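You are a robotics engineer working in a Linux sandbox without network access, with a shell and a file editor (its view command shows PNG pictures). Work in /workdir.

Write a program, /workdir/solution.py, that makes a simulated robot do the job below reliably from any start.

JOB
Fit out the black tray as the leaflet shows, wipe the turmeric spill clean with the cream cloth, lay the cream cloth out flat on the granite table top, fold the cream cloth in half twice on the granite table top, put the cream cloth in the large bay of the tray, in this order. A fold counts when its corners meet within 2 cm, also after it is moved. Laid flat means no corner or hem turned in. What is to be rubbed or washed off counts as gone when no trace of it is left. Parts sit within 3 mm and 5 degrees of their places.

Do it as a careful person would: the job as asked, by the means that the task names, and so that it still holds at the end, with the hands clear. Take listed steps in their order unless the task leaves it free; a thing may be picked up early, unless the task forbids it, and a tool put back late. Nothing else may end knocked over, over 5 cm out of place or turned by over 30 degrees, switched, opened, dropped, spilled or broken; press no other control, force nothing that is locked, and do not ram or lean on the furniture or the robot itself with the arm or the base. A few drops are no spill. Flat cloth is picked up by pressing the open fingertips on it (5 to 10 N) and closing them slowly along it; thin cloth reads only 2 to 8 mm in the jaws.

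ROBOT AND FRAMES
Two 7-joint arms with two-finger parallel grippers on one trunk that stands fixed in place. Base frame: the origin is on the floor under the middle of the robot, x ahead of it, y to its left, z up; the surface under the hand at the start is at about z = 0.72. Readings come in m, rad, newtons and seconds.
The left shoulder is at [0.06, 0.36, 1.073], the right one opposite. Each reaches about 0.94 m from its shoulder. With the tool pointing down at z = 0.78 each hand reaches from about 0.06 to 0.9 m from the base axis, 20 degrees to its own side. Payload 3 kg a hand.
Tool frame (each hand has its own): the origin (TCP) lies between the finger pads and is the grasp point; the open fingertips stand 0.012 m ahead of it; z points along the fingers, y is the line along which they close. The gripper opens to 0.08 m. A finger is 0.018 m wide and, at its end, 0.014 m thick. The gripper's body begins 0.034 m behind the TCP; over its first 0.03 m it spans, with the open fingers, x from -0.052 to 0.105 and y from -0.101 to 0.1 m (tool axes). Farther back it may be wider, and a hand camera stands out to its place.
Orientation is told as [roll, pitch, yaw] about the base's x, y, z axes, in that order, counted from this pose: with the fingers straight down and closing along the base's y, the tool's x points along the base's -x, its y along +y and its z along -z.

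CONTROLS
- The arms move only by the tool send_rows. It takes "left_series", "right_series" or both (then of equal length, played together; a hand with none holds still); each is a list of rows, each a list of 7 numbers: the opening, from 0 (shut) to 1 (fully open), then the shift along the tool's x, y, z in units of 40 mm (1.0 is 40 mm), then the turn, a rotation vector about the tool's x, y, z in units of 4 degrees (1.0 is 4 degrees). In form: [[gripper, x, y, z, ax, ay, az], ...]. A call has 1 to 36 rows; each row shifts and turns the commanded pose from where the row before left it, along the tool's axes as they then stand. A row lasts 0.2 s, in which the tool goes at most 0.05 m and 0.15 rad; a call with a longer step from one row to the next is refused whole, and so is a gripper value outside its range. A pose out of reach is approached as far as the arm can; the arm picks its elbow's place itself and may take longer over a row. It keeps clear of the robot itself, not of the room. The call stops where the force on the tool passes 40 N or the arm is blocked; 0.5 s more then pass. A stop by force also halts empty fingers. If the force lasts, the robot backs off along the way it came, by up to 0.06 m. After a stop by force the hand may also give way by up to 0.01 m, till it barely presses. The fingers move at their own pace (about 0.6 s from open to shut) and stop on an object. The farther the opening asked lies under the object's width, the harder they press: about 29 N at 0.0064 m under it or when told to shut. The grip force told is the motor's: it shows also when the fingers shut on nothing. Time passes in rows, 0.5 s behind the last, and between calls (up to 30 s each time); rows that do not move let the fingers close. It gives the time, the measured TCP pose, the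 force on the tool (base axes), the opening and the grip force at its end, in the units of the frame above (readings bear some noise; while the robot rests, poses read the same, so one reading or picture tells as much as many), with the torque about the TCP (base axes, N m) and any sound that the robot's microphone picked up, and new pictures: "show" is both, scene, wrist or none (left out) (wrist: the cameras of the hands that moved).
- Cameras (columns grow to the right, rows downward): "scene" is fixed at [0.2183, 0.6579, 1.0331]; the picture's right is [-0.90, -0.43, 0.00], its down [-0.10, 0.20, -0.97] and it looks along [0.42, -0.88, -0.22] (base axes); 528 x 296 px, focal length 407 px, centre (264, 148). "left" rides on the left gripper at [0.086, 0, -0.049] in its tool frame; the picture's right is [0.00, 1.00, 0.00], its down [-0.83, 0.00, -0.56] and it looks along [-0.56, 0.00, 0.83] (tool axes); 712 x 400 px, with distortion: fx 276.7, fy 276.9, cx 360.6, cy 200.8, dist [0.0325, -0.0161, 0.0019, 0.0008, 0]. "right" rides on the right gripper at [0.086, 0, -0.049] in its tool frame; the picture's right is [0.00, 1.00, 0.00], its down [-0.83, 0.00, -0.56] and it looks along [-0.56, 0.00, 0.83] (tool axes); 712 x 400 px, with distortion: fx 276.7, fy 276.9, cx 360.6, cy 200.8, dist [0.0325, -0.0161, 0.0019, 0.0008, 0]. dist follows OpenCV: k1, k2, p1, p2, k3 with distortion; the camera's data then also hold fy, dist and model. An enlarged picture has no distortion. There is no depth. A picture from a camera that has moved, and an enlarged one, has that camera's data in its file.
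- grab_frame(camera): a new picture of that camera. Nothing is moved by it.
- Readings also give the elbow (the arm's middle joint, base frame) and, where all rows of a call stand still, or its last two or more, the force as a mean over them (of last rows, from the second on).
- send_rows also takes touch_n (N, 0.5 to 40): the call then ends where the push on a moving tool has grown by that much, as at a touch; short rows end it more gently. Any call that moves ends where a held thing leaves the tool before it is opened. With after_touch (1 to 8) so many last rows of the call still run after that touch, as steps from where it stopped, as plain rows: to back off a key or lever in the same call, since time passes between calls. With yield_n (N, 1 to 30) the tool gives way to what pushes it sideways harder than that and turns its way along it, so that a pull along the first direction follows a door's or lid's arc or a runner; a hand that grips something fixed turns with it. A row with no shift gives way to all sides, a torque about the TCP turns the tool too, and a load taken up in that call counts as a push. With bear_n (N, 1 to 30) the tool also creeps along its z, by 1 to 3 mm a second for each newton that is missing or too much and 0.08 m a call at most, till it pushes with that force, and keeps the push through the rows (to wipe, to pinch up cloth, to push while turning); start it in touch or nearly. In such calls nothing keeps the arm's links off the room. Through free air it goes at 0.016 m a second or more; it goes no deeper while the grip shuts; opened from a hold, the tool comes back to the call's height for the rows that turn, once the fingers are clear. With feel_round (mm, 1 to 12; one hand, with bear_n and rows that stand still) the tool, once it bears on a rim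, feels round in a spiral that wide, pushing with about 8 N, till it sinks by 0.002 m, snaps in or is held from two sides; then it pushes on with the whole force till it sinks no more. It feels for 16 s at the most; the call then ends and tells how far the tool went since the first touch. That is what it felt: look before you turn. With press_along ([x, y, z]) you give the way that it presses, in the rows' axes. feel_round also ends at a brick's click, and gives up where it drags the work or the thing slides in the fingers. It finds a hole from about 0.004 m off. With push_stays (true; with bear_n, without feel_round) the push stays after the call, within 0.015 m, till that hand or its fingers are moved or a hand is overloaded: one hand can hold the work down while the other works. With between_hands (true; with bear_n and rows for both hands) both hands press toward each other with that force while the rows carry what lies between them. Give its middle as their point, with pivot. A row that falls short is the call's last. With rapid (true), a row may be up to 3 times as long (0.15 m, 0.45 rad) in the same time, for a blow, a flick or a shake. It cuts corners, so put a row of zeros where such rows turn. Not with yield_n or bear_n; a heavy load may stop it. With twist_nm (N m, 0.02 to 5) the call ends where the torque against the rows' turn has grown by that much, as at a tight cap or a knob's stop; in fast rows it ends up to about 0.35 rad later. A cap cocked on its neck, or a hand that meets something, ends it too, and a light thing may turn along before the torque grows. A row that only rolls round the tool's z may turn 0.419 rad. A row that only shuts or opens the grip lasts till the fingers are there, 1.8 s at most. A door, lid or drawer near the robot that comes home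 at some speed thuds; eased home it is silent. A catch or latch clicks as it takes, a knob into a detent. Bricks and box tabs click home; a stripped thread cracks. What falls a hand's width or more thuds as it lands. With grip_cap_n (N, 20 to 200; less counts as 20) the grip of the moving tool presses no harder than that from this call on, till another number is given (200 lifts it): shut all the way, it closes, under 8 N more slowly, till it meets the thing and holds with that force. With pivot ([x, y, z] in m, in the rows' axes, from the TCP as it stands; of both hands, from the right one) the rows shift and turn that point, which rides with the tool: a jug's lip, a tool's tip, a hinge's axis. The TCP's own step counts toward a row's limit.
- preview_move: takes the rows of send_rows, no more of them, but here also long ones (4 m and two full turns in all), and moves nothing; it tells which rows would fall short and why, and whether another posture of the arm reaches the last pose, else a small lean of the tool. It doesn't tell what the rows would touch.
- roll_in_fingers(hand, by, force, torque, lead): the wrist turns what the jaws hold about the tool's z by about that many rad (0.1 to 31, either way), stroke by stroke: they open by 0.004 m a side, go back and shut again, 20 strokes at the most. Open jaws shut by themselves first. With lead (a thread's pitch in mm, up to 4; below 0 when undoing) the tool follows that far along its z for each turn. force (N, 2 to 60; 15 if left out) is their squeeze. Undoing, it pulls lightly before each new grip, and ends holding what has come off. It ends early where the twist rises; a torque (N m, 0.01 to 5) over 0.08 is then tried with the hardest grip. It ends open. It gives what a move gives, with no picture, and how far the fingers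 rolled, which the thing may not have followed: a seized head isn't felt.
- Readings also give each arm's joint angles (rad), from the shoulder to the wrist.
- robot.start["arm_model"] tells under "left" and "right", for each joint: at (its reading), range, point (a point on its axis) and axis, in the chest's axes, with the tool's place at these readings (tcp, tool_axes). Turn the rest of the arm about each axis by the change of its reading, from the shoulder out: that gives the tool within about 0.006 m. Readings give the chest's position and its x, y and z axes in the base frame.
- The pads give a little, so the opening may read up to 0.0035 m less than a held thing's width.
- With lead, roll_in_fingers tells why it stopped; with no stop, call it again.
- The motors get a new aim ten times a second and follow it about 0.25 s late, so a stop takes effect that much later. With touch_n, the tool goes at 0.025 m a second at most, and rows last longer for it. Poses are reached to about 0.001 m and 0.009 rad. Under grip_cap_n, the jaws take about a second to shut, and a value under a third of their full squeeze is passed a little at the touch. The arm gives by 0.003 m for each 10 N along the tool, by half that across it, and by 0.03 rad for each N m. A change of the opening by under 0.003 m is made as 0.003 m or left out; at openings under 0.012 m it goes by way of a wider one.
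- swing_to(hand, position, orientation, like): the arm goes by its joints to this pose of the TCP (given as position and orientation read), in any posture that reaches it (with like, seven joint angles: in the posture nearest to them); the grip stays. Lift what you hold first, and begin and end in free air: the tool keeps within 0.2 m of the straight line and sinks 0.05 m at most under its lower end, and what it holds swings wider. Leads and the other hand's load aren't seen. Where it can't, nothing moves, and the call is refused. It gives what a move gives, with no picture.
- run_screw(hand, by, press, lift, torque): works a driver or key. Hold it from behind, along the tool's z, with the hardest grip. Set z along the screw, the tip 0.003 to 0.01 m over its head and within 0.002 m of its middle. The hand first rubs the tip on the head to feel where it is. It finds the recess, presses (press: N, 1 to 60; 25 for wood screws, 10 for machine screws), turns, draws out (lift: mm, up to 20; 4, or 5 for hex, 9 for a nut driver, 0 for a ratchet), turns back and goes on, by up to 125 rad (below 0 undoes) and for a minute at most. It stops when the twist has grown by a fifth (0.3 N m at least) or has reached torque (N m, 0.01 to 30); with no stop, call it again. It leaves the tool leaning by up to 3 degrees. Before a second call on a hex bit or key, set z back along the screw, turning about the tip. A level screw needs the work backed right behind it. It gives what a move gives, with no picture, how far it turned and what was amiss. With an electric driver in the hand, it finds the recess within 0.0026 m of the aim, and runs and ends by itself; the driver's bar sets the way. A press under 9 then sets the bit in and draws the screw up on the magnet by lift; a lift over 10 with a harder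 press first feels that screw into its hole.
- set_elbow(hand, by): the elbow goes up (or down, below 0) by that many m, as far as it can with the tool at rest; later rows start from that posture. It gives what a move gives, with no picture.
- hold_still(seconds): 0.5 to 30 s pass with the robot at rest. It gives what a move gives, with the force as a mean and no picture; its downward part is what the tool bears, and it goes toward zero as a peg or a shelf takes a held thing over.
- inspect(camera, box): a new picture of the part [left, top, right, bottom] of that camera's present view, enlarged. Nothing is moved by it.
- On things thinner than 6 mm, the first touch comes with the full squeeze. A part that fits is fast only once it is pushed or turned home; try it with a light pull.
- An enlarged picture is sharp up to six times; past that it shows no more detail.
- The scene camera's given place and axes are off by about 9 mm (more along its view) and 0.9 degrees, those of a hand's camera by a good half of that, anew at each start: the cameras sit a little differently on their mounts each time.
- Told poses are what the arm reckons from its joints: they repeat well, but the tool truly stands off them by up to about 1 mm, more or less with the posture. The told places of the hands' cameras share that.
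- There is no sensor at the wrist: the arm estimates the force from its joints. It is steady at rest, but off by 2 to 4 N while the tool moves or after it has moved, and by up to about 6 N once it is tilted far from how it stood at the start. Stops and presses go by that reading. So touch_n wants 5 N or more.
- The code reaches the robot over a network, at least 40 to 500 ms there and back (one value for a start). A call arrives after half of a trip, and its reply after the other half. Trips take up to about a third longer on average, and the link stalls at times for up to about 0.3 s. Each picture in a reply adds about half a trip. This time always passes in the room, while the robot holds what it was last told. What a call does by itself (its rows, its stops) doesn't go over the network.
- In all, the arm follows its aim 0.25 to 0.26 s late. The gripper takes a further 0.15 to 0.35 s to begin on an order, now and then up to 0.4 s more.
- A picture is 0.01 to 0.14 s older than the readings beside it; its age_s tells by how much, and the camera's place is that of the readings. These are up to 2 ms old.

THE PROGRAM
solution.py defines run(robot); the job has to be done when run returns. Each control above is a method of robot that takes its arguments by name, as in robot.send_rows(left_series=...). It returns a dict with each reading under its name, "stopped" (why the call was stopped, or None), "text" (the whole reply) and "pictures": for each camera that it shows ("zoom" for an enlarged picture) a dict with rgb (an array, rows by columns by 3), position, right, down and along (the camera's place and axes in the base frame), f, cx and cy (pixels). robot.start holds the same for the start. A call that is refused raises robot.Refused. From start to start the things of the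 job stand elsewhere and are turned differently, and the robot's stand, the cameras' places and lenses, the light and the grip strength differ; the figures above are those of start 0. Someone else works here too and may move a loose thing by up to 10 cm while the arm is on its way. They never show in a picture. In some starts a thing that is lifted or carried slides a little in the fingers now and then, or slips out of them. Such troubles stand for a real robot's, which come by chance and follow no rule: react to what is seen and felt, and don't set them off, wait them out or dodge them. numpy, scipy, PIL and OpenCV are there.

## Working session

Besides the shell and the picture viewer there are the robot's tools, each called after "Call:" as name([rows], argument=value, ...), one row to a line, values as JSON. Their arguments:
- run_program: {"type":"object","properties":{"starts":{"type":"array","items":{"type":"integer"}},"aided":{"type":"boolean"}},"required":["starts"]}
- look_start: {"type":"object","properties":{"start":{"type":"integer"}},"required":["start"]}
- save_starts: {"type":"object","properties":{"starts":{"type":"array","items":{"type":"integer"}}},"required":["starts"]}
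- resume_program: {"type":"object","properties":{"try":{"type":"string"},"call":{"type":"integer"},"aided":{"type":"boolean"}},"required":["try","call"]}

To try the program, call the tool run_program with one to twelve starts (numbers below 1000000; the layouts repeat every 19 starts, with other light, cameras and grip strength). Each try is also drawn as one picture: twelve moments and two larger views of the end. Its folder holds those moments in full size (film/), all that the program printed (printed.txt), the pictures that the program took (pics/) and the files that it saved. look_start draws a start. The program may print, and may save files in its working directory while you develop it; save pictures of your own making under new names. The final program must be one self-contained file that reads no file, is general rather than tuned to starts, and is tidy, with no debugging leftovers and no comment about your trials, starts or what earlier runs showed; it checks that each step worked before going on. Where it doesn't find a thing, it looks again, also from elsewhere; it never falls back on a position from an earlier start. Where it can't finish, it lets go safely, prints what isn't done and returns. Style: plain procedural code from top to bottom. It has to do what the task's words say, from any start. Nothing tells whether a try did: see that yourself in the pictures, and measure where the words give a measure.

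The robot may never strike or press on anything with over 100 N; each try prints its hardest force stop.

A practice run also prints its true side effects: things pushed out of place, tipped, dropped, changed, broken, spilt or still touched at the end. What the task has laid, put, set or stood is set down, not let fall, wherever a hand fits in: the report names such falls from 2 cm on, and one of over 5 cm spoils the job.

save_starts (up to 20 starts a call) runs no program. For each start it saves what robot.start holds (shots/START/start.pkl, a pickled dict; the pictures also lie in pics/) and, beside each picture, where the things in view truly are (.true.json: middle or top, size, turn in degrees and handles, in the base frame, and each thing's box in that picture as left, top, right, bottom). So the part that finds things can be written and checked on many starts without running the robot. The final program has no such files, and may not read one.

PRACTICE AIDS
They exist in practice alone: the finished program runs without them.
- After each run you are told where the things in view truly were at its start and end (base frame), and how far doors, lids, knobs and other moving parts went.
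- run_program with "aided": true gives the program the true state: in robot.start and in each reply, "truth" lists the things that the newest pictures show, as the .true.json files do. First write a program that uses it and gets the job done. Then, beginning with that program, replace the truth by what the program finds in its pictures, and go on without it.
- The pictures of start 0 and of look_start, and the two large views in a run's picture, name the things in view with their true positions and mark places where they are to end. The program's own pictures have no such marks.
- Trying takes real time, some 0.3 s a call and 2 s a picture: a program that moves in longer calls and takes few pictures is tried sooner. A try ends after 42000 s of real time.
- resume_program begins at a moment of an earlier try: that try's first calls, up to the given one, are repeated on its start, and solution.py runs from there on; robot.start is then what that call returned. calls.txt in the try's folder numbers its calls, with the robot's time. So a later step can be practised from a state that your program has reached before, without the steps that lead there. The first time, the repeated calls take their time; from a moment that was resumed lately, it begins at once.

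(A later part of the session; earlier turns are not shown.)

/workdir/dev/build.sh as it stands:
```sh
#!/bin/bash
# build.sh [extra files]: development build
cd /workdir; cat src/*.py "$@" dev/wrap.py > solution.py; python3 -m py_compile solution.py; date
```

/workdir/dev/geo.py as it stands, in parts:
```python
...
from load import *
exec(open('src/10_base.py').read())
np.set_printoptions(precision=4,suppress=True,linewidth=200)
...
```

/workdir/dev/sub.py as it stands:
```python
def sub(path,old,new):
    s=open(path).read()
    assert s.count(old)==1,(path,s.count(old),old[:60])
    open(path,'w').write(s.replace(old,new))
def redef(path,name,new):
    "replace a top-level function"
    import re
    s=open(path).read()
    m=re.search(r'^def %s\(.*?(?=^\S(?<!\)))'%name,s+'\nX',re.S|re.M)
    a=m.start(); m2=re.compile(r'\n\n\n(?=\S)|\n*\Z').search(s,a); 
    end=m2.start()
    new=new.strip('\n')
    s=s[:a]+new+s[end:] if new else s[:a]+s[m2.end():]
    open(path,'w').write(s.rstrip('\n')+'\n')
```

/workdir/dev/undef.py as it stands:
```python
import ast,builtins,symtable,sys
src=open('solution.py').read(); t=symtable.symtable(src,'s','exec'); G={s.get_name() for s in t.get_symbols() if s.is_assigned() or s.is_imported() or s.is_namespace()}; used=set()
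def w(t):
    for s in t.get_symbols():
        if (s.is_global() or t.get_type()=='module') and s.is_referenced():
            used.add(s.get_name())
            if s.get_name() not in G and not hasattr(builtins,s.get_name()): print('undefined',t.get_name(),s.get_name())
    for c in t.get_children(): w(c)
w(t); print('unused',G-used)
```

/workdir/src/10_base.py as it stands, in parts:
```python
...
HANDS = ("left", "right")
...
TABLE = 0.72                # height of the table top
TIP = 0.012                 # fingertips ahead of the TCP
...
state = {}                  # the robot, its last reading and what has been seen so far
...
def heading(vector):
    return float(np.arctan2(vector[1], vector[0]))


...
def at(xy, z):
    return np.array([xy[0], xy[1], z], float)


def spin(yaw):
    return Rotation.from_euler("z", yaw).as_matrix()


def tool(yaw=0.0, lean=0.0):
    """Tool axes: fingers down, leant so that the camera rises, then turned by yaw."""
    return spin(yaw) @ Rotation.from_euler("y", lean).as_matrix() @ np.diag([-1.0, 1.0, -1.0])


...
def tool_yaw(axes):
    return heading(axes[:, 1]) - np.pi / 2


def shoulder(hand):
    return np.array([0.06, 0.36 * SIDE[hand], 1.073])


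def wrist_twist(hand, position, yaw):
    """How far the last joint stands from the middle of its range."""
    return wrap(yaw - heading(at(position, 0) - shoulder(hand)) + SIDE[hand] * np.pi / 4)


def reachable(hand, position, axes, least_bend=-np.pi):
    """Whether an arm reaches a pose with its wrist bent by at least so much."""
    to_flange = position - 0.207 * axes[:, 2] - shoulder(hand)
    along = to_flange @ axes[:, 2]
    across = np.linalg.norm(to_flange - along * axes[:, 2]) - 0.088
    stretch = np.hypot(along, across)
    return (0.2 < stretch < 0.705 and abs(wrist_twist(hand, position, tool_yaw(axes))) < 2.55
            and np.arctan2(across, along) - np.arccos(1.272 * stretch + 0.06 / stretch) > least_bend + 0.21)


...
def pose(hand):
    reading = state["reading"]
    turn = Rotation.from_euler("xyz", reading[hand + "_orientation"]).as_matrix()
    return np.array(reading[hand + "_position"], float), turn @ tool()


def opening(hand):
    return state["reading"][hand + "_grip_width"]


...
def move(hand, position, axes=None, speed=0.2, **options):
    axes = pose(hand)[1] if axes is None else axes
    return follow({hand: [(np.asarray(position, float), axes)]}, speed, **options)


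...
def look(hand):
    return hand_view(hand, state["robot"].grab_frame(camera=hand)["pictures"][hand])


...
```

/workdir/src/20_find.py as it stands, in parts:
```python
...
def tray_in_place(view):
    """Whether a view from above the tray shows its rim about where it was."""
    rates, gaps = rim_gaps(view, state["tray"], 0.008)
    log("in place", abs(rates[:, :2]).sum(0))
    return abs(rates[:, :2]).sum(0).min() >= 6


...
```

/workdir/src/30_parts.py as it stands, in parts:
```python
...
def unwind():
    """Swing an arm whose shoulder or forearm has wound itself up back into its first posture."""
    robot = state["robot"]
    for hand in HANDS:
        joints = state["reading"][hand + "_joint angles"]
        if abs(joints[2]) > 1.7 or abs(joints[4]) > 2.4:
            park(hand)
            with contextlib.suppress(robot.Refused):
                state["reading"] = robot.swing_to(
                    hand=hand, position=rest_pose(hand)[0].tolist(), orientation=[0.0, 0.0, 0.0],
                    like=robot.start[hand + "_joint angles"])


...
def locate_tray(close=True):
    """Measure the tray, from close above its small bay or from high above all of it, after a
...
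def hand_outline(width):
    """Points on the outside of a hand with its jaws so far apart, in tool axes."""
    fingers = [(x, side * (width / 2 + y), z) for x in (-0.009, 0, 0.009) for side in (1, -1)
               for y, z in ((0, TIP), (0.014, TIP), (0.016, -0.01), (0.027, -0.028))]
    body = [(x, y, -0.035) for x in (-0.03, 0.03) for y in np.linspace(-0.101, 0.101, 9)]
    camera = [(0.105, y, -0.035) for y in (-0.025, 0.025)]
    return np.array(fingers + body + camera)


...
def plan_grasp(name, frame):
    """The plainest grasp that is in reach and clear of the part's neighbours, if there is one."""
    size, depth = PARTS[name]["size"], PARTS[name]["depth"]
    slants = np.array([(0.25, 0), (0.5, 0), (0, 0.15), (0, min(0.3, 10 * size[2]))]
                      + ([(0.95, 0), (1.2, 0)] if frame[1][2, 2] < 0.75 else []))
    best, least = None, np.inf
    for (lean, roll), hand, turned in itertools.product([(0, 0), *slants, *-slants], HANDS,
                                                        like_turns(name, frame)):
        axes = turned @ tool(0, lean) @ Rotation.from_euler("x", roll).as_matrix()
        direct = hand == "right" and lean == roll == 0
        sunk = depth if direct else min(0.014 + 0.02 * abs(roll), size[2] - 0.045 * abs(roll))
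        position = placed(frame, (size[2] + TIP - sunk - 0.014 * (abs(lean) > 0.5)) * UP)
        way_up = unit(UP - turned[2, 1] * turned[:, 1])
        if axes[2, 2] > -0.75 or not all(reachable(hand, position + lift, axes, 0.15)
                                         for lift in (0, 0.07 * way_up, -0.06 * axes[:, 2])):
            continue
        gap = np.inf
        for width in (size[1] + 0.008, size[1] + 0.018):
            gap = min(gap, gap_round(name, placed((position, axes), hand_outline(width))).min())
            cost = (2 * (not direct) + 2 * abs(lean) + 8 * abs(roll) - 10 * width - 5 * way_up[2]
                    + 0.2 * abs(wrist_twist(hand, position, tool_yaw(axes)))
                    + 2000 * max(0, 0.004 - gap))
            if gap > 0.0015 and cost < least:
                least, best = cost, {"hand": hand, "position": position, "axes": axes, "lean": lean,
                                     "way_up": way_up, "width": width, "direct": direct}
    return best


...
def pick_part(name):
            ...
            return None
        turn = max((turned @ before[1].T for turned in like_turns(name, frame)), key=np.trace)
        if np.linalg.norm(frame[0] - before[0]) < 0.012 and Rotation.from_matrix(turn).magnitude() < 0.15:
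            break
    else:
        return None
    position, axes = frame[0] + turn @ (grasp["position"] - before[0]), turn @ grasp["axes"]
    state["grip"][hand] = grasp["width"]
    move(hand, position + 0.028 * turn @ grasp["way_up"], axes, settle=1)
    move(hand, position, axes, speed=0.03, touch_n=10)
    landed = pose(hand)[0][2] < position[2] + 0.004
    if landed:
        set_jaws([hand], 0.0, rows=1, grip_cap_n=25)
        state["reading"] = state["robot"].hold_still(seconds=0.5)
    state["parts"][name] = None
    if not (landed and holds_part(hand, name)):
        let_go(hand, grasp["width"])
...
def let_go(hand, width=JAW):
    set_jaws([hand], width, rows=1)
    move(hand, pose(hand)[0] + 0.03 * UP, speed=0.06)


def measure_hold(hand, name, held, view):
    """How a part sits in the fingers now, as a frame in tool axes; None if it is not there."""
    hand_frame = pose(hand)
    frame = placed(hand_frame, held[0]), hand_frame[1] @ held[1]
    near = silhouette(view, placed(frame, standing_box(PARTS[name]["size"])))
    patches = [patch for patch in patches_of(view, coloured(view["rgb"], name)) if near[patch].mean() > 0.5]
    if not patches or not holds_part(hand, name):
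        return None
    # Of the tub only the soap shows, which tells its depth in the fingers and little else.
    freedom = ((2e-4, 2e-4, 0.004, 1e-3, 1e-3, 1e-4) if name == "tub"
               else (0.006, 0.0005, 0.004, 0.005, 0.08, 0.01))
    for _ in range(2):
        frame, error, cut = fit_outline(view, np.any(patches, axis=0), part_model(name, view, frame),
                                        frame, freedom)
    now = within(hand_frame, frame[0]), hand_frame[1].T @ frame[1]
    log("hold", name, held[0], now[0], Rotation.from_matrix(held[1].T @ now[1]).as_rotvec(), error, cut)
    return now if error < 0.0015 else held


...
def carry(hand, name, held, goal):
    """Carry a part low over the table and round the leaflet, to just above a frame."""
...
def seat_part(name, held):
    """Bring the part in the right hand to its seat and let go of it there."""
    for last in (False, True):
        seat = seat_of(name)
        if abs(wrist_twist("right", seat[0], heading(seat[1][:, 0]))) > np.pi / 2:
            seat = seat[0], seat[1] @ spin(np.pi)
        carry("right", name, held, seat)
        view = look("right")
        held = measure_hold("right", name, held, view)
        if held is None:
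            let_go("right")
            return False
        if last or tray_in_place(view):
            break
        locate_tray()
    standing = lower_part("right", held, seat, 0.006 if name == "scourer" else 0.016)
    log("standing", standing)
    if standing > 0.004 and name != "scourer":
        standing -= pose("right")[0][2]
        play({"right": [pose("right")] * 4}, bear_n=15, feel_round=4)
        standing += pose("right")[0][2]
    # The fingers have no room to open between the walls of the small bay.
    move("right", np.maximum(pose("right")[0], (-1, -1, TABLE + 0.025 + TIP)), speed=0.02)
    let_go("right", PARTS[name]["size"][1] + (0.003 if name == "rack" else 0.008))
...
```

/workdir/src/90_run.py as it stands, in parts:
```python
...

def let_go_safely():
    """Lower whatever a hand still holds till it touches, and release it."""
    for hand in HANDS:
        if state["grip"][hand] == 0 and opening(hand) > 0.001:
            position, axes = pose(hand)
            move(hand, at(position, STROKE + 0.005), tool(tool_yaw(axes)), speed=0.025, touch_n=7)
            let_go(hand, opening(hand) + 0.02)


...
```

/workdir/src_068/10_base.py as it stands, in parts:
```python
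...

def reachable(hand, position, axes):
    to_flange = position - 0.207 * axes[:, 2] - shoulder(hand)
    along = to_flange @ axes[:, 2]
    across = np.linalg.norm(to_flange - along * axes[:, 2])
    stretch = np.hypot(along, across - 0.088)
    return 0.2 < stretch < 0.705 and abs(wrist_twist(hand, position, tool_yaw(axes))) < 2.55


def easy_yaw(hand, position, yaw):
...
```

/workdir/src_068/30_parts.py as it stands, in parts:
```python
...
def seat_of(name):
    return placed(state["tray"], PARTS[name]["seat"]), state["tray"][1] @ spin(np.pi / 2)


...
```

```bash
cd /workdir; cat > /tmp/e4.py <<'EOF'
import sys; sys.path.insert(0,'dev')
from sub import *
f='src/30_parts.py'
redef('src/10_base.py','reachable','''
def reachable(hand, position, axes):
    to_flange = position - 0.207 * axes[:, 2] - shoulder(hand)
    along = to_flange @ axes[:, 2]
    across = np.linalg.norm(to_flange - along * axes[:, 2])
    stretch = np.hypot(along, across - 0.088)
    return 0.2 < stretch < 0.705 and abs(wrist_twist(hand, position, tool_yaw(axes))) < 2.55
''')
sub(f,'position + lift, axes, 0.15)','position + lift, axes)')
sub(f,'((0, TIP), (0.014, TIP), (0.016, -0.01), (0.027, -0.028))','((0, TIP), (0.007, TIP), (0.014, TIP), (0.016, -0.01), (0.027, -0.028))')
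sub(f,'''@ grasp["way_up"], axes, settle=1)''','''@ grasp["way_up"], axes, speed=0.06, settle=1)''')
sub(f,'''def measure_hold(''','''def set_down(hand):
    """Lower what a hand holds till it touches, wherever that is, and release it."""
    position, axes = pose(hand)
    move(hand, at(position, TABLE + TIP + 0.01), tool(tool_yaw(axes)), speed=0.025, touch_n=7)
    let_go(hand, opening(hand) + 0.02)


def measure_hold(''')
sub(f,'''    for last in (False, True):
        seat = seat_of(name)
        if abs(wrist_twist("right", seat[0], heading(seat[1][:, 0]))) > np.pi / 2:
            seat = seat[0], seat[1] @ spin(np.pi)
        carry("right", name, held, seat)
        view = look("right")
        held = measure_hold("right", name, held, view)
        if held is None:
            let_go("right")
            return False
        if last or tray_in_place(view):
            break
        locate_tray()
''','''    tray_checked = False
    for _ in range(3):
        seat = seat_of(name)
        if abs(wrist_twist("right", seat[0], heading(seat[1][:, 0]))) > np.pi / 2:
            seat = seat[0], seat[1] @ spin(np.pi)
        arrived = carry("right", name, held, seat)
        view = look("right")
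        held = measure_hold("right", name, held, view)
        if held is None:
            let_go("right")
            return False
        if arrived and (tray_checked or tray_in_place(view)):
            break
        if arrived:
            locate_tray()
            tray_checked = True
    else:
        set_down("right")
        return False
''')
redef('src/90_run.py','let_go_safely','')
sub('src/90_run.py','''        let_go_safely()
''','''        for hand in HANDS:
            if state["grip"][hand] == 0 and opening(hand) > 0.001:
                set_down(hand)
''')
EOF
python3 /tmp/e4.py; cat src/90_run.py; grep -n "log(\|peek(\|dump_state(" src/*.py | cut -c1-110
```

```text
# ---------------------------------------------------------------- the job

def run(robot):
    state.clear()
    state.update(robot=robot, reading=robot.start, grip={hand: JAW for hand in HANDS},
                 mount={}, grey={}, tray=None, parts={}, seated=set(), fallen={})
    to_do = {"look round": calibrate, "fit out the tray": fit_out_tray, "wipe the spill": wipe_spill,
             "lay out and fold the cloth": fold_cloth, "put the cloth in the bay": stow}
    try:
        for name, step in list(to_do.items()):
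            step()
            del to_do[name]
            dump_state(dict(fit_out_tray="fitted", wipe_spill="wiped", fold_cloth="fold2", stow="stowed").get(step.__name__, "begun"))
        print("The job is done.")
    except (RuntimeError, ValueError, robot.Refused) as trouble:
        log(_tb.format_exc())
        print(f"Stopped, because {trouble}. Not done: {'; '.join(to_do)}.")
        for hand in HANDS:
            if state["grip"][hand] == 0 and opening(hand) > 0.001:
                set_down(hand)
    park(*HANDS)
src/20_find.py:159:    grey = np.log(np.clip(rgb.mean(2), 0.25, 1.0))
src/20_find.py:187:    log("tray", origins, np.degrees(yaw))
src/20_find.py:212:        grey = np.log(np.clip(ndimage.gaussian_filter(rgb.max(2), (0.8, 1.5)), 0.25, 0.9))
src/20_find.py:215:                 & (ndimage.minimum_filter1d(grey, 17) < np.log(0.42))
src/20_find.py:235:    log("rim", tray[0], round(np.degrees(heading(tray[1][:, 0])), 2), abs(rates[agree, :2])
src/20_find.py:242:    log("in place", abs(rates[:, :2]).sum(0))
src/20_find.py:318:        log("  part", name, frame[0], round(np.degrees(heading(frame[1][:, 0])), 1), round(
src/20_find.py:365:    log("  fallen", name, best and (placed(best, middle), best[1][:, 2]), round(least * 100
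src/30_parts.py:76:        log("mount", state["mount"][hand], state["grey"][hand])
src/30_parts.py:84:    log("leaflet", leaflet[0])
src/30_parts.py:211:    log("draw clear", name, top, step)
src/30_parts.py:234:        log("grasp", name, hand, grasp["direct"], grasp["position"], np.array([grasp[k] fo
src/30_parts.py:308:    log("hold", name, held[0], now[0], Rotation.from_matrix(held[1].T @ now[1]).as_rotvec(
src/30_parts.py:369:    log("seated", name, frame[0] - seat[0], np.degrees(turn))
src/30_parts.py:396:    log("standing", standing)
src/40_see.py:101:    log("unmoved", [int(np.sum(c & (slant < 2.2))) for c in (gone, come)])
src/40_see.py:182:    log("stain", stained.sum(), bare.sum(), np.percentile(tint[bare], [0, 1, 50, 99, 99.9, 1
src/40_see.py:193:        ripple = np.gradient(blur(np.log(rgb.mean(2) + 0.01), 1), axis=0)
src/40_see.py:200:            log("edge", edge, best)
src/50_cloth.py:124:    log("WIDTH", *map(opening, spots))
src/50_cloth.py:127:    log("WIDTH", *map(opening, spots))
src/50_cloth.py:184:    log("wipe plan", min(options, key=lambda option: option[0]), cloth["centre"], low, hig
src/50_cloth.py:233:    log("flat", np.round(1000 * (sides - np.tile(SHEET, 2))), (sides > 0.15).all() and np.
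src/50_cloth.py:279:        log("sheet", cloth["centre"], yaw, [round(shortfall(cloth, c)[0], 3) for c in idea
src/60_fold.py:16:    log("size", np.round(1000 * (sides - np.tile(size, 2))))
src/60_fold.py:31:            log("near", left, right)
src/60_fold.py:42:    peek("rel1")
src/60_fold.py:48:    peek("s"); dump_state("fold1")
src/60_fold.py:85:    log("WIDTH", opening("left"))
src/60_fold.py:114:        log("strip", inner - goal, turn, length)
src/60_fold.py:129:    log("drawn", drawn)
src/60_fold.py:137:    peek("arc")
src/60_fold.py:147:    dump_state("edge")
src/60_fold.py:150:        dump_state("flat")
src/60_fold.py:173:            log("WIDTH", opening("right"))
src/60_fold.py:181:        log("tray off", placed(state["tray"], PINS[0]) - placed(goal, PINS[0]))
src/60_fold.py:197:        log("stack", centre - goal, turn, width)
src/60_fold.py:205:            dump_state("overhang")
src/60_fold.py:219:    peek("held")
src/60_fold.py:221:    log("WIDTH", opening("left")); peek("in")
src/60_fold.py:233:    log("bay", bay_gap(cloth["outline"]).max())
src/90_run.py:15:            dump_state(dict(fit_out_tray="fitted", wipe_spill="wiped", fold_cloth="fold2", st
src/90_run.py:18:        log(_tb.format_exc())
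```

```bash
cd /workdir; cp -r src src_091; dev/build.sh; python3 dev/undef.py; cat dev/k.py; cat dev/seats.py
```

```text
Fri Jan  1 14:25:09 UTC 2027
unused {'begin'}
# k.py RUNGLOB : corner offsets (from c2, the bottom one) at each stage
import sys,re,glob,itertools,numpy as np
def cs(l): return np.array(eval(l[l.index('[['):l.index(']]')+2]))*1000
def gap(c): return round(max(np.linalg.norm(a-b) for a,b in itertools.combinations(c,2)))
def f(v): return ','.join('%d'%round(x) for x in v)
def rel(c): return ' '.join(f(c[i]-c[2]) for i in (3,0,1))+' =%d'%gap(c)
for d in sorted(glob.glob('runs/'+sys.argv[1]+'*')):
    o=[d.split('start')[1]]; n=0; w=''
    for l in open(d+'/log.txt'):
        if l.startswith('VAR'): o.append(l[4:].strip())
        if l.startswith('sheet'): n+=1
        if l.startswith('WIDTH'): w=l.split()[-1]
        if l.startswith('TRUTH flat'): o.append('flat(%d)'%n)
        if l.startswith('TRUTH fold1'):
            c=cs(l); o.append('f1 '+f(c[0]-c[1])+' '+f(c[3]-c[2]))
        if l.startswith('drawn'): o.append('dr %.0f'%(1000*float(l.split()[1])))
        for t in ('fold2','held','in','rel ','stowed','patted'):
            if l.startswith('TRUTH '+t): o.append(t+(' w%.1f '%(1000*float(w)) if t in('held','in') else ' ')+rel(cs(l)))
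        if l.startswith(('Runtime','System','Value','Key','Type','Index','Name')): o.append(l.strip()[:60])
    print(' | '.join(o))
import sys,re,glob,numpy as np
sys.path.insert(0,'dev')
from mv import calls
S={'yellow rack':(0.115,0.037),'white soap tub':(0.115,-0.063),'green scourer':(0.115,0.037)}
for d in sorted(sum((glob.glob('runs/'+g+'*') for g in sys.argv[1:]),[])):
    C=list(calls(d)); T={}; TT=[]
    for c in C:
        for x in c[2].get('truth') or []: T[x['name']]=x
        TT.append(dict(T))
    t=T['black tray']; a=np.radians(t['yaw']+90); R=np.array([[np.cos(a),-np.sin(a)],[np.sin(a),np.cos(a)]])
    o=[np.round(1000*((np.array(T[k]['centre'][:2])-t['centre'][:2])@R-S[k])).astype(int) for k in S]
    n=0
    for l in open(d+'/log.txt'):
        m=re.match(r'  #(\d+)',l)
        if m: n=int(m[1])
        if l.startswith('rim'):
            v=np.array(re.findall(r'\[([^\]]*)\]',l)[0].split(),float); yaw=float(l.split(']')[1].split()[0]); t=TT[n]['black tray']
            e=v[:2]+0.115*np.array([1,np.radians(yaw)])-t['centre'][:2]-0.115*np.array([1,np.radians(t['yaw']+90)])
            o.append('| rim %s %.1f'%(np.round(1000*e,1),yaw-t['yaw']-90))
    print(d.split('start')[1],*o)
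```

Call:
run_program(starts=[456,457,458,459,460,461,462,463,464,465,466,467])

```text
start 456: the program ran to its end; ended at 489 s after 237 calls; force stops 0; side effects: none; picture: runs/091_start456/film.png
truly, at the start (base frame, m): yellow rack middle [0.742, -0.272, 0.734], turned -100.0 degrees; white soap tub middle [0.706, -0.069, 0.742], turned -57.0 degrees; green scourer middle [0.601, -0.287, 0.73], turned 88.0 degrees; cream cloth middle [0.582, 0.195, 0.725], its own corners [[0.594, 0.227, 0.725], [0.382, 0.143, 0.724], [0.515, 0.233, 0.722], [0.785, 0.244, 0.721]], 57% lying open; turmeric spill middle [0.59, -0.15, 0.72], turned -90.0 degrees; granite table top top [0.65, -0.15, 0.72], turned -90.0 degrees; large bay of the tray top [0.602, -0.485, 0.724], turned -90.0 degrees; black tray middle [0.645, -0.485, 0.733], turned -90.0 degrees
truly, at the end (base frame, m): yellow rack middle [0.757, -0.448, 0.738], turned -90.0 degrees; white soap tub middle [0.757, -0.548, 0.746], turned -42.0 degrees; green scourer middle [0.758, -0.448, 0.762], turned 90.0 degrees; cream cloth middle [0.604, -0.486, 0.731], its own corners [[0.525, -0.558, 0.731], [0.529, -0.548, 0.725], [0.52, -0.554, 0.738], [0.527, -0.563, 0.731]], 26% lying open; granite table top top [0.65, -0.15, 0.72], turned -90.0 degrees; large bay of the tray top [0.599, -0.485, 0.724], turned -90.0 degrees; black tray middle [0.642, -0.485, 0.733], turned -90.0 degrees
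The job is done.

start 457: the program ran to its end; ended at 557 s after 241 calls; force stops 0; side effects: none; picture: runs/091_start457/film.png
truly, at the start (base frame, m): yellow rack middle [0.654, -0.241, 0.734], turned 118.0 degrees; white soap tub middle [0.707, 0.032, 0.742], turned -92.0 degrees; green scourer middle [0.743, -0.107, 0.73], turned -44.0 degrees; cream cloth middle [0.601, 0.231, 0.725], its own corners [[0.607, 0.264, 0.725], [0.416, 0.141, 0.724], [0.528, 0.255, 0.722], [0.79, 0.32, 0.721]], 57% lying open; turmeric spill middle [0.59, -0.1, 0.72], turned -90.0 degrees; granite table top top [0.65, -0.1, 0.72], turned -90.0 degrees; large bay of the tray top [0.602, -0.435, 0.724], turned -90.0 degrees; black tray middle [0.645, -0.435, 0.733], turned -90.0 degrees
truly, at the end (base frame, m): yellow rack middle [0.761, -0.399, 0.738], turned 90.0 degrees; white soap tub middle [0.761, -0.5, 0.746], turned -80.0 degrees; green scourer middle [0.762, -0.398, 0.762], turned -89.0 degrees; cream cloth middle [0.607, -0.437, 0.732], its own corners [[0.529, -0.51, 0.727], [0.534, -0.509, 0.725], [0.533, -0.511, 0.729], [0.531, -0.512, 0.727]], 25% lying open; granite table top top [0.65, -0.1, 0.72], turned -90.0 degrees; large bay of the tray top [0.603, -0.436, 0.724], turned -90.0 degrees; black tray middle [0.646, -0.436, 0.733], turned -90.0 degrees
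Stopped, because the cloth did not come to lie folded in the bay. Not done: put the cloth in the bay.

start 458: the program ran to its end; ended at 518 s after 278 calls; force stops 0; side effects: none; picture: runs/091_start458/film.png
truly, at the start (base frame, m): yellow rack middle [0.761, 0.063, 0.734], turned 108.0 degrees; white soap tub middle [0.686, 0.175, 0.742], turned -104.0 degrees; green scourer middle [0.632, -0.002, 0.73], turned -79.0 degrees; cream cloth middle [0.642, 0.349, 0.725], its own corners [[0.645, 0.381, 0.724], [0.47, 0.236, 0.724], [0.566, 0.363, 0.722], [0.818, 0.461, 0.721]], 57% lying open; turmeric spill middle [0.59, 0.05, 0.72], turned -90.0 degrees; granite table top top [0.65, 0.05, 0.72], turned -90.0 degrees; large bay of the tray top [0.602, -0.285, 0.724], turned -90.0 degrees; black tray middle [0.645, -0.285, 0.733], turned -90.0 degrees
truly, at the end (base frame, m): yellow rack middle [0.76, -0.251, 0.738], turned 90.0 degrees; white soap tub middle [0.76, -0.352, 0.746], turned -44.0 degrees; green scourer middle [0.762, -0.251, 0.762], turned -90.0 degrees; cream cloth middle [0.603, -0.287, 0.73], its own corners [[0.522, -0.357, 0.726], [0.529, -0.367, 0.725], [0.523, -0.36, 0.729], [0.528, -0.353, 0.728]], 27% lying open; granite table top top [0.65, 0.05, 0.72], turned -90.0 degrees; large bay of the tray top [0.602, -0.287, 0.724], turned -90.0 degrees; black tray middle [0.645, -0.287, 0.733], turned -90.0 degrees
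The job is done.

start 459: the program ran to its end; ended at 481 s after 263 calls; force stops 0; side effects: none; picture: runs/091_start459/film.png
truly, at the start (base frame, m): yellow rack middle [0.659, -0.189, 0.734], turned -89.0 degrees; white soap tub middle [0.586, -0.081, 0.742], turned 144.0 degrees; green scourer middle [0.732, -0.041, 0.73], turned -5.0 degrees; cream cloth middle [0.632, 0.263, 0.725], its own corners [[0.646, 0.295, 0.725], [0.431, 0.216, 0.724], [0.567, 0.303, 0.722], [0.837, 0.307, 0.721]], 57% lying open; turmeric spill middle [0.64, -0.05, 0.72], turned -90.0 degrees; granite table top top [0.7, -0.05, 0.72], turned -90.0 degrees; large bay of the tray top [0.652, -0.385, 0.724], turned -90.0 degrees; black tray middle [0.695, -0.385, 0.733], turned -90.0 degrees
truly, at the end (base frame, m): yellow rack middle [0.811, -0.349, 0.738], turned -90.0 degrees; white soap tub middle [0.811, -0.45, 0.746], turned 159.0 degrees; green scourer middle [0.812, -0.35, 0.762], turned 90.0 degrees; cream cloth middle [0.655, -0.382, 0.731], its own corners [[0.582, -0.462, 0.726], [0.58, -0.453, 0.725], [0.583, -0.459, 0.729], [0.581, -0.457, 0.728]], 26% lying open; granite table top top [0.7, -0.05, 0.72], turned -90.0 degrees; large bay of the tray top [0.654, -0.385, 0.724], turned -90.0 degrees; black tray middle [0.696, -0.386, 0.733], turned -90.0 degrees
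The job is done.

start 460: the program ran to its end; ended at 599 s after 257 calls; force stops 0; side effects: none; picture: runs/091_start460/film.png
truly, at the start (base frame, m): yellow rack middle [0.673, -0.198, 0.734], turned -48.0 degrees; white soap tub middle [0.771, -0.067, 0.742], turned 74.0 degrees; green scourer middle [0.572, -0.03, 0.73], turned 109.0 degrees; cream cloth middle [0.604, 0.242, 0.725], its own corners [[0.595, 0.276, 0.725], [0.472, 0.083, 0.724], [0.528, 0.234, 0.722], [0.74, 0.4, 0.721]], 56% lying open; turmeric spill middle [0.59, -0.1, 0.72], turned -90.0 degrees; granite table top top [0.65, -0.1, 0.72], turned -90.0 degrees; large bay of the tray top [0.602, -0.435, 0.724], turned -90.0 degrees; black tray middle [0.645, -0.435, 0.733], turned -90.0 degrees
truly, at the end (base frame, m): yellow rack middle [0.762, -0.4, 0.738], turned -91.0 degrees; white soap tub middle [0.762, -0.5, 0.746], turned 103.0 degrees; green scourer middle [0.763, -0.399, 0.762], turned 90.0 degrees; cream cloth middle [0.606, -0.439, 0.731], its own corners [[0.523, -0.502, 0.728], [0.522, -0.497, 0.727], [0.525, -0.513, 0.728], [0.536, -0.516, 0.726]], 27% lying open; granite table top top [0.65, -0.1, 0.72], turned -90.0 degrees; large bay of the tray top [0.604, -0.435, 0.724], turned -91.0 degrees; black tray middle [0.646, -0.435, 0.733], turned -91.0 degrees
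The job is done.

start 461: the program ran to its end; ended at 581 s after 299 calls; force stops 0; side effects: none; picture: runs/091_start461/film.png
truly, at the start (base frame, m): yellow rack middle [0.586, -0.119, 0.734], turned 1.0 degrees; white soap tub middle [0.559, 0.0, 0.742], turned -94.0 degrees; green scourer middle [0.778, -0.011, 0.73], turned -40.0 degrees; cream cloth middle [0.642, 0.249, 0.725], its own corners [[0.645, 0.281, 0.724], [0.47, 0.136, 0.724], [0.566, 0.263, 0.722], [0.818, 0.361, 0.721]], 57% lying open; turmeric spill middle [0.59, -0.05, 0.72], turned -90.0 degrees; granite table top top [0.65, -0.05, 0.72], turned -90.0 degrees; large bay of the tray top [0.602, -0.385, 0.724], turned -90.0 degrees; black tray middle [0.645, -0.385, 0.733], turned -90.0 degrees; leaflet middle [0.96, -0.007, 0.853], turned -93.0 degrees
truly, at the end (base frame, m): yellow rack middle [0.764, -0.349, 0.738], turned 90.0 degrees; white soap tub middle [0.764, -0.449, 0.746], turned -81.0 degrees; green scourer middle [0.765, -0.349, 0.762], turned 90.0 degrees; cream cloth middle [0.608, -0.383, 0.73], its own corners [[0.526, -0.451, 0.726], [0.529, -0.439, 0.725], [0.529, -0.459, 0.728], [0.526, -0.456, 0.727]], 27% lying open; granite table top top [0.65, -0.05, 0.72], turned -90.0 degrees; large bay of the tray top [0.606, -0.386, 0.724], turned -90.0 degrees; black tray middle [0.648, -0.386, 0.733], turned -90.0 degrees
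The job is done.

start 462: the program ran to its end; ended at 515 s after 258 calls; force stops 0; side effects: none; picture: runs/091_start462/film.png
truly, at the start (base frame, m): yellow rack middle [0.657, -0.221, 0.734], turned 53.0 degrees; white soap tub middle [0.827, -0.237, 0.742], turned -45.0 degrees; green scourer middle [0.822, -0.022, 0.73], turned 19.0 degrees; cream cloth middle [0.68, 0.24, 0.725], its own corners [[0.683, 0.274, 0.725], [0.503, 0.134, 0.724], [0.606, 0.258, 0.722], [0.862, 0.343, 0.721]], 57% lying open; turmeric spill middle [0.64, -0.1, 0.72], turned -90.0 degrees; granite table top top [0.7, -0.1, 0.72], turned -90.0 degrees; large bay of the tray top [0.653, -0.435, 0.724], turned -90.0 degrees; black tray middle [0.695, -0.435, 0.733], turned -90.0 degrees
truly, at the end (base frame, m): yellow rack middle [0.811, -0.401, 0.738], turned 90.0 degrees; white soap tub middle [0.811, -0.501, 0.746], turned -14.0 degrees; green scourer middle [0.812, -0.4, 0.762], turned -90.0 degrees; cream cloth middle [0.654, -0.437, 0.73], its own corners [[0.566, -0.508, 0.727], [0.571, -0.505, 0.725], [0.582, -0.508, 0.73], [0.58, -0.509, 0.728]], 26% lying open; granite table top top [0.7, -0.1, 0.72], turned -90.0 degrees; large bay of the tray top [0.653, -0.437, 0.724], turned -90.0 degrees; black tray middle [0.695, -0.437, 0.733], turned -90.0 degrees
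The job is done.

start 463: the program ran to its end; ended at 983 s after 500 calls; force stops 0; side effects: none; picture: runs/091_start463/film.png
truly, at the start (base frame, m): yellow rack middle [0.624, -0.198, 0.734], turned 25.0 degrees; white soap tub middle [0.537, -0.059, 0.742], turned -44.0 degrees; green scourer middle [0.724, -0.085, 0.73], turned -25.0 degrees; cream cloth middle [0.584, 0.253, 0.725], its own corners [[0.577, 0.286, 0.725], [0.443, 0.102, 0.724], [0.507, 0.249, 0.722], [0.728, 0.404, 0.721]], 57% lying open; turmeric spill middle [0.59, -0.05, 0.72], turned -90.0 degrees; granite table top top [0.65, -0.05, 0.72], turned -90.0 degrees; large bay of the tray top [0.603, -0.385, 0.724], turned -90.0 degrees; black tray middle [0.645, -0.385, 0.733], turned -90.0 degrees
truly, at the end (base frame, m): yellow rack middle [0.765, -0.346, 0.738], turned 90.0 degrees; white soap tub middle [0.765, -0.447, 0.746], turned -29.0 degrees; green scourer middle [0.766, -0.346, 0.762], turned -89.0 degrees; cream cloth middle [0.608, -0.389, 0.729], its own corners [[0.531, -0.468, 0.725], [0.529, -0.461, 0.731], [0.53, -0.456, 0.732], [0.531, -0.456, 0.736]], 27% lying open; granite table top top [0.65, -0.05, 0.72], turned -90.0 degrees; large bay of the tray top [0.607, -0.383, 0.724], turned -90.0 degrees; black tray middle [0.65, -0.383, 0.733], turned -90.0 degrees
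The job is done.

start 464: the program ran to its end; ended at 520 s after 274 calls; force stops 0; side effects: none; picture: runs/091_start464/film.png
truly, at the start (base frame, m): yellow rack middle [0.683, -0.105, 0.734], turned -8.0 degrees; white soap tub middle [0.539, -0.117, 0.742], turned -111.0 degrees; green scourer middle [0.669, 0.026, 0.73], turned -128.0 degrees; cream cloth middle [0.624, 0.265, 0.725], its own corners [[0.62, 0.299, 0.725], [0.47, 0.128, 0.724], [0.548, 0.269, 0.722], [0.784, 0.399, 0.721]], 57% lying open; turmeric spill middle [0.59, -0.05, 0.72], turned -90.0 degrees; granite table top top [0.65, -0.05, 0.72], turned -90.0 degrees; large bay of the tray top [0.603, -0.385, 0.724], turned -90.0 degrees; black tray middle [0.645, -0.385, 0.733], turned -90.0 degrees
truly, at the end (base frame, m): yellow rack middle [0.762, -0.35, 0.738], turned 90.0 degrees; white soap tub middle [0.761, -0.45, 0.746], turned -82.0 degrees; green scourer middle [0.763, -0.349, 0.762], turned -90.0 degrees; cream cloth middle [0.607, -0.389, 0.729], its own corners [[0.522, -0.457, 0.727], [0.527, -0.456, 0.725], [0.526, -0.458, 0.73], [0.527, -0.457, 0.728]], 27% lying open; granite table top top [0.65, -0.05, 0.72], turned -90.0 degrees; large bay of the tray top [0.603, -0.386, 0.724], turned -90.0 degrees; black tray middle [0.645, -0.386, 0.733], turned -90.0 degrees
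The job is done.

start 465: the program ran to its end; ended at 488 s after 259 calls; force stops 0; side effects: none; picture: runs/091_start465/film.png
truly, at the start (base frame, m): yellow rack middle [0.764, -0.051, 0.734], turned -150.0 degrees; white soap tub middle [0.719, 0.069, 0.742], turned -18.0 degrees; green scourer middle [0.646, -0.054, 0.73], turned 107.0 degrees; cream cloth middle [0.594, 0.332, 0.725], its own corners [[0.589, 0.366, 0.725], [0.445, 0.19, 0.724], [0.517, 0.333, 0.722], [0.747, 0.475, 0.721]], 57% lying open; turmeric spill middle [0.59, 0.0, 0.72], turned -90.0 degrees; granite table top top [0.65, 0.0, 0.72], turned -90.0 degrees; large bay of the tray top [0.602, -0.335, 0.724], turned -90.0 degrees; black tray middle [0.645, -0.335, 0.733], turned -90.0 degrees
truly, at the end (base frame, m): yellow rack middle [0.521, -0.012, 0.746], turned -166.0 degrees; white soap tub middle [0.719, 0.069, 0.742], turned -18.0 degrees; green scourer middle [0.668, -0.016, 0.731], turned 112.0 degrees; cream cloth middle [0.594, 0.332, 0.725], its own corners [[0.589, 0.366, 0.725], [0.445, 0.19, 0.724], [0.517, 0.333, 0.722], [0.747, 0.475, 0.721]], 57% lying open; turmeric spill middle [0.59, 0.0, 0.72], turned -90.0 degrees; granite table top top [0.65, 0.0, 0.72], turned -90.0 degrees; large bay of the tray top [0.582, -0.074, 0.737], turned -168.0 degrees
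Stopped, because the rack would not sit in its place. Not done: fit out the tray; wipe the spill; lay out and fold the cloth; put the cloth in the bay.

start 466: the program ran to its end; ended at 520 s after 254 calls; force stops 0; side effects: none; picture: runs/091_start466/film.png
truly, at the start (base frame, m): yellow rack middle [0.644, -0.092, 0.734], turned 133.0 degrees; white soap tub middle [0.616, 0.062, 0.742], turned -44.0 degrees; green scourer middle [0.769, 0.146, 0.73], turned 97.0 degrees; cream cloth middle [0.653, 0.419, 0.725], its own corners [[0.667, 0.45, 0.725], [0.451, 0.378, 0.724], [0.588, 0.46, 0.722], [0.858, 0.458, 0.721]], 57% lying open; turmeric spill middle [0.64, 0.05, 0.72], turned -90.0 degrees; granite table top top [0.7, 0.05, 0.72], turned -90.0 degrees; large bay of the tray top [0.652, -0.285, 0.724], turned -90.0 degrees; black tray middle [0.695, -0.285, 0.733], turned -90.0 degrees
truly, at the end (base frame, m): yellow rack middle [0.811, -0.251, 0.738], turned 90.0 degrees; white soap tub middle [0.811, -0.351, 0.746], turned -28.0 degrees; green scourer middle [0.812, -0.25, 0.762], turned -90.0 degrees; cream cloth middle [0.654, -0.282, 0.73], its own corners [[0.57, -0.35, 0.727], [0.576, -0.35, 0.725], [0.576, -0.352, 0.73], [0.573, -0.35, 0.728]], 27% lying open; granite table top top [0.7, 0.05, 0.72], turned -90.0 degrees; large bay of the tray top [0.653, -0.286, 0.724], turned -90.0 degrees; black tray middle [0.695, -0.286, 0.733], turned -90.0 degrees
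The job is done.

start 467: the program ran to its end; ended at 530 s after 254 calls; force stops 0; side effects: none; picture: runs/091_start467/film.png
truly, at the start (base frame, m): yellow rack middle [0.655, -0.15, 0.734], turned -13.0 degrees; white soap tub middle [0.747, 0.047, 0.742], turned -155.0 degrees; green scourer middle [0.648, 0.036, 0.73], turned 119.0 degrees; cream cloth middle [0.581, 0.282, 0.725], its own corners [[0.576, 0.316, 0.725], [0.432, 0.141, 0.724], [0.504, 0.284, 0.722], [0.736, 0.422, 0.721]], 56% lying open; turmeric spill middle [0.59, 0.0, 0.72], turned -90.0 degrees; granite table top top [0.65, 0.0, 0.72], turned -90.0 degrees; large bay of the tray top [0.602, -0.335, 0.724], turned -90.0 degrees; black tray middle [0.645, -0.335, 0.733], turned -90.0 degrees; leaflet middle [0.906, 0.059, 0.853], turned -92.0 degrees
truly, at the end (base frame, m): yellow rack middle [0.763, -0.298, 0.738], turned 90.0 degrees; white soap tub middle [0.762, -0.399, 0.746], turned -111.0 degrees; green scourer middle [0.764, -0.298, 0.762], turned 90.0 degrees; cream cloth middle [0.603, -0.333, 0.73], its own corners [[0.521, -0.4, 0.727], [0.527, -0.407, 0.725], [0.526, -0.405, 0.73], [0.527, -0.401, 0.728]], 27% lying open; granite table top top [0.65, 0.0, 0.72], turned -90.0 degrees; large bay of the tray top [0.604, -0.334, 0.724], turned -90.0 degrees; black tray middle [0.647, -0.334, 0.733], turned -90.0 degrees
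The job is done.
```

```bash
cd /workdir; grep -v "^  part" runs/091_start465/log.txt | sed 's/(\[\[.*//' | cut -c1-190 | sed -n 9,75p
```

```text
STAGE begun 5 16.3
  #6 22.8 send_  L [0.3813, 0.48, 0.9893] [0.0, -0.002, 0.0] F[0.3, -0.2, -1.2] w0.08 
  #7 25.9 send_  R [0.7751, -0.327, 0.8413] [-0.002, -0.003, -0.002] F[-1.8, 0.7, 0.5] w0.08 
  #8 grab_frame right
rim [ 0.6454 -0.3336  0.72  ] 0.23 [60. 42.] 104
tray [[ 0.6459 -0.3337]
 [ 0.6458 -0.3336]
 [ 0.6459 -0.334 ]] -0.061780666078439565
grasp rack right True [ 0.7667 -0.0494  0.752 ] [0.07 0.  ] [-0. -0. -1.] 0.53
  #9 27.2 send_  R [0.7749, -0.328, 0.8799] [-0.002, -0.005, -0.002] F[-1.2, -0.2, -2.3] w0.08 
  #10 29.4 send_  R [0.7676, -0.0496, 0.8804] [0.0, 0.005, 0.531] F[-0.8, 0.1, -0.9] w0.08 
  #11 30.7 send_  R [0.7665, -0.0483, 0.8116] [0.002, -0.002, 0.529] F[-0.6, 0.7, -0.3] w0.08 
  #12 grab_frame right
  #13 32.8 send_  R [0.7639, -0.0496, 0.781] [0.002, -0.004, 0.529] F[-0.5, 0.9, 0.3] w0.0699 
  #14 34.6 send_ {'touch_n': 10} R [0.7646, -0.0503, 0.7522] [0.002, -0.004, 0.52] F[-0.6, -0.2, -1.0] w0.0699 
  #15 36.8 send_ {'grip_cap_n': 25} R [0.7646, -0.0503, 0.7518] [-0.003, 0.0, 0.518] F[-0.1, -0.5, -0.1] w0.0513 
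  #16 38.0 hold_ {'seconds': 0.5} 
  #17 39.3 send_  R [0.7647, -0.0509, 0.7953] [-0.005, 0.0, 0.52] F[-0.4, -1.0, -1.8] w0.0513 
  #18 43.6 send_  R [0.7605, -0.2962, 0.7957] [0.005, 0.0, 1.564] F[-0.7, 0.7, -1.4] w0.0513 
  #19 grab_frame right
hold rack [0.0001 0.     0.0318] [-0.0006  0.001   0.0315] [-0.001   0.0089 -0.0046] 0.00026453716913792656 0.0
in place [21. 34.]
  #20 45.5 send_  R [0.7621, -0.2977, 0.7714] [-0.005, -0.009, 1.58] F[-0.8, 0.7, -0.3] w0.0513 
  #21 46.8 send_  R [0.7623, -0.2978, 0.7715] [0.007, -0.012, 1.571] F[-0.4, -0.1, 0.1] w0.0513 
  #22 49.6 send_ {'touch_n': 7} R [0.7618, -0.2971, 0.7556] [-0.002, 0.0, 1.569] F[-2.5, 0.7, 2.5] w0.0513 
standing 0.0001478939343380059
  #23 50.5 send_  R [0.762, -0.2971, 0.7557] [0.002, -0.002, 1.571] F[-1.3, 0.4, 1.0] w0.0513 
  #24 51.8 send_  R [0.7619, -0.2971, 0.7555] [0.0, 0.0, 1.578] F[-3.1, 0.3, 2.6] w0.0539 
  #25 53.1 send_  R [0.7621, -0.2973, 0.7838] [-0.009, -0.005, 1.58] F[0.4, -0.7, -5.5] w0.0534 
  #26 54.6 send_  R [0.7622, -0.2975, 0.8238] [0.004, -0.009, 1.579] F[-0.4, 1.2, -0.1] w0.0798 
  #27 55.7 send_  R [0.7607, -0.297, 0.8219] [-0.003, 0.004, 1.579] F[-1.0, 1.0, -0.3] w0.0798 
  #28 grab_frame right
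  #29 56.9 send_  R [0.7607, -0.2974, 0.8396] [-0.003, 0.004, 1.579] F[0.1, 1.2, -2.3] w0.0798 
  #30 60.3 send_  R [0.7805, -0.3284, 0.8395] [0.0, -0.002, 0.0] F[-1.8, 1.6, -1.4] w0.0798 
  #31 grab_frame right
rim [ 0.6512 -0.3252  0.72  ] -1.98 [48. 41.] 92
tray [[ 0.6751 -0.3199]
 [ 0.6762 -0.3175]
 [ 0.6749 -0.3222]] -4.538085819939079
seated rack [ 0.0055 -0.0094  0.    ] -0.7857014666193558
  #32 61.6 send_  R [0.7806, -0.3281, 0.8496] [0.0, -0.002, 0.0] F[0.8, 0.3, -0.7] w0.0798 
  #33 65.2 send_  R [0.781, -0.3284, 0.8506] [0.002, 0.199, 1.599] F[-0.3, 0.4, -1.4] w0.0798 
  #34 grab_frame right
grasp rack right True [ 0.7738 -0.3003  0.756 ] [0.07 0.  ] [-0.  0. -1.] 1.52
  #35 66.9 send_  R [0.7738, -0.3008, 0.8161] [-0.002, -0.002, 1.52] F[-0.7, 1.2, -1.4] w0.0798 
  #36 grab_frame right
  #37 68.9 send_  R [0.7734, -0.3, 0.7839] [0.002, -0.002, 1.525] F[-0.6, 0.5, 1.2] w0.0699 
  #38 70.7 send_ {'touch_n': 10} R [0.774, -0.3005, 0.7553] [-0.002, 0.005, 1.534] F[-1.1, -0.7, 0.3] w0.0699 
  #39 76.8 send_ {'grip_cap_n': 25} R [0.7736, -0.3009, 0.7551] [-0.002, 0.005, 1.534] F[-1.8, -0.4, -0.5] w0.0545 
  #40 78.1 hold_ {'seconds': 0.5} 
  #41 79.4 send_  R [0.7744, -0.3012, 0.7943] [-0.009, 0.002, 1.534] F[-0.5, 0.7, -5.2] w0.0545 
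  #42 82.1 send_  R [0.7668, -0.2924, 0.7954] [0.002, -0.004, 1.53] F[-0.5, 0.5, -3.7] w0.0545 
  #43 grab_frame right
hold rack [-0.0006  0.      0.0311] [ 0.0003 -0.0007  0.0304] [-0.0102 -0.0129 -0.    ] 0.0011503234196671025 0.0
in place [6. 4.]
  #44 83.6 send_  R [0.7675, -0.293, 0.8394] [0.002, -0.004, 1.529] F[0.8, 1.1, -5.0] w0.0545 
  #45 86.9 send_  R [0.7859, -0.3239, 0.8412] [-0.014, 0.007, -0.03] F[1.1, 0.6, -4.6] w0.0545 
  #46 grab_frame right
rim [ 0.6665 -0.3449  0.72  ] -0.58 [28.  1.] 29
  #47 88.2 send_  R [0.7857, -0.3251, 0.8789] [-0.014, 0.01, -0.032] F[-0.8, -0.7, -5.9] w0.0545 
  #48 91.1 send_  R [0.4591, -0.2018, 1.0418] [0.009, -0.155, -0.002] F[-1.0, 0.0, -0.4] w0.0513 
  #49 grab_frame right
  #50 94.4 send_  R [0.3817, -0.439, 0.991] [0.003, -0.002, -0.003] F[-0.3, 1.4, -0.2] w0.0513 
  #51 97.7 send_  L [0.4592, 0.2011, 1.0404] [-0.004, -0.15, 0.0] F[-0.2, -0.5, 0.6] w0.08 
  #52 grab_frame left
  #53 100.4 send_  L [0.38, 0.4803, 0.9906] [-0.004, -0.001, -0.002] F[-0.1, -0.3, 0.6] w0.08 
  #54 104.3 send_  R [0.4972, -0.0497, 1.0383] [-0.009, 0.402, 0.002] F[0.3, 0.7, -0.9] w0.0513 
```

```bash
cd /workdir; for d in runs/091*; do echo ${d: -3} $(grep -E "^(size|drawn|bay|WIDTH|STAGE fold)" $d/log.txt | sed 's/STAGE fold\(.\).*/F\1/; s/\(0\.[0-9]\{4\}\)[0-9]*/\1/g; s/WIDTH/w/; s/\. / /g; s/  */ /g' | awk '/F1/{f=1} f' | tr '\n' '|'); done
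```

```text
456 F1|size [ 5 -10 -5 15.]|w 0.0032|drawn 0.0015|size [ 3 -4 -3 15.]|F2|w 0.0029|w 0.0045|w 0.0042|bay -0.0148|size [ -5 -11 5 13.]|w 0.0029|bay -0.0159|size [ -9 -11 7 12.]|
457 F1|size [ 3 -1 -1 7.]|w 0.0028|drawn 0.0040|size [ 0 -0 -2 -8.]|F2|w 0.0028|w 0.0047|w 0.0043|bay -0.0222|size [ 2 -23 5 1.]|w 0.0028|bay -0.0206|size [ -1 -28 3 0.]|
458 F1|size [ -4 -13 -3 6.]|w 0.0031|drawn 0.0020|size [ 8 -1 -2 -1.]|F2|w 0.0028|w 0.0048|w 0.0045|bay -0.0173|size [ -8 -12 16 4.]|w 0.0028|bay -0.0177|size [ -9 -11 16 7.]|
459 F1|size [ 4 -12 0 9.]|w 0.0033|drawn 0.0030|size [ 6 -2 -3 -13.]|F2|w 0.0029|w 0.005|w 0.0044|bay -0.0136|size [ 3 -22 9 -1.]|w 0.0029|bay -0.0142|size [ 3 -22 9 -1.]|
460 F1|size [ 2 -10 -1 7.]|w 0.0125|drawn 0.0060|size [ 2 -4 -5 5.]|F2|w 0.0029|w 0.0045|w 0.0045|bay -0.0163|size [ -2 -17 2 10.]|w 0.0029|bay -0.0174|size [ -5 -18 2 10.]|
461 F1|size [ 4 -4 -4 11.]|w 0.0029|drawn 0.0015|size [ 5 -3 -2 10.]|F2|w 0.0029|w 0.0045|w 0.0041|bay -0.0162|size [ 0 -11 7 13.]|w 0.0029|bay -0.0156|size [ 1 -11 6 13.]|
462 F1|size [ 4 -3 -1 8.]|w 0.0027|drawn 0.0015|size [ 4 2 -8 -5.]|F2|w 0.0027|w 0.0047|w 0.0043|bay -0.0146|size [ 1 -7 5 6.]|w 0.0027|bay -0.0178|size [ 1 -9 3 5.]|
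463 F1|size [-16 -26 -13 6.]|w 0.0023 0.0023|w 0.0023 0.0023|w 0.0023 0.0023|w 0.0023 0.0023|w 0.0023 0.0059|w 0.0023 0.002|w 0.0023 0.0023|w 0.0023 0.0023|F1|size [-0 -5 1 5.]|w 0.0027|drawn 0.0040|size [ 2 -8 1 1.]|F2|w 0.0027|w 0.0043|w 0.0043|bay -0.0149|size [ 12 -17 6 5.]|w 0.0027|bay -0.0195|size [ 2 -20 2 5.]|
464 F1|size [ 3 -4 -1 8.]|w 0.0027|drawn 0.0015|size [ 1 -1 -10 1.]|F2|w 0.003|w 0.0045|w 0.0042|bay -0.0151|size [ 3 -10 4 4.]|w 0.003|bay -0.0154|size [ 3 -9 3 5.]|
465
466 F1|size [ 2 -4 -2 9.]|w 0.0034|drawn 0.0030|size [ 4 -2 -5 4.]|F2|w 0.003|w 0.0046|w 0.0046|bay -0.0162|size [ 1 -12 7 11.]|w 0.003|bay -0.0182|size [ 2 -15 6 10.]|
467 F1|size [ 2 -9 1 8.]|w 0.0027|drawn 0.0020|size [ 5 -3 -3 -0.]|F2|w 0.0029|w 0.0046|w 0.0043|bay -0.0168|size [ -9 -12 14 9.]|w 0.0029|bay -0.0149|size [ -9 -13 14 10.]|
```

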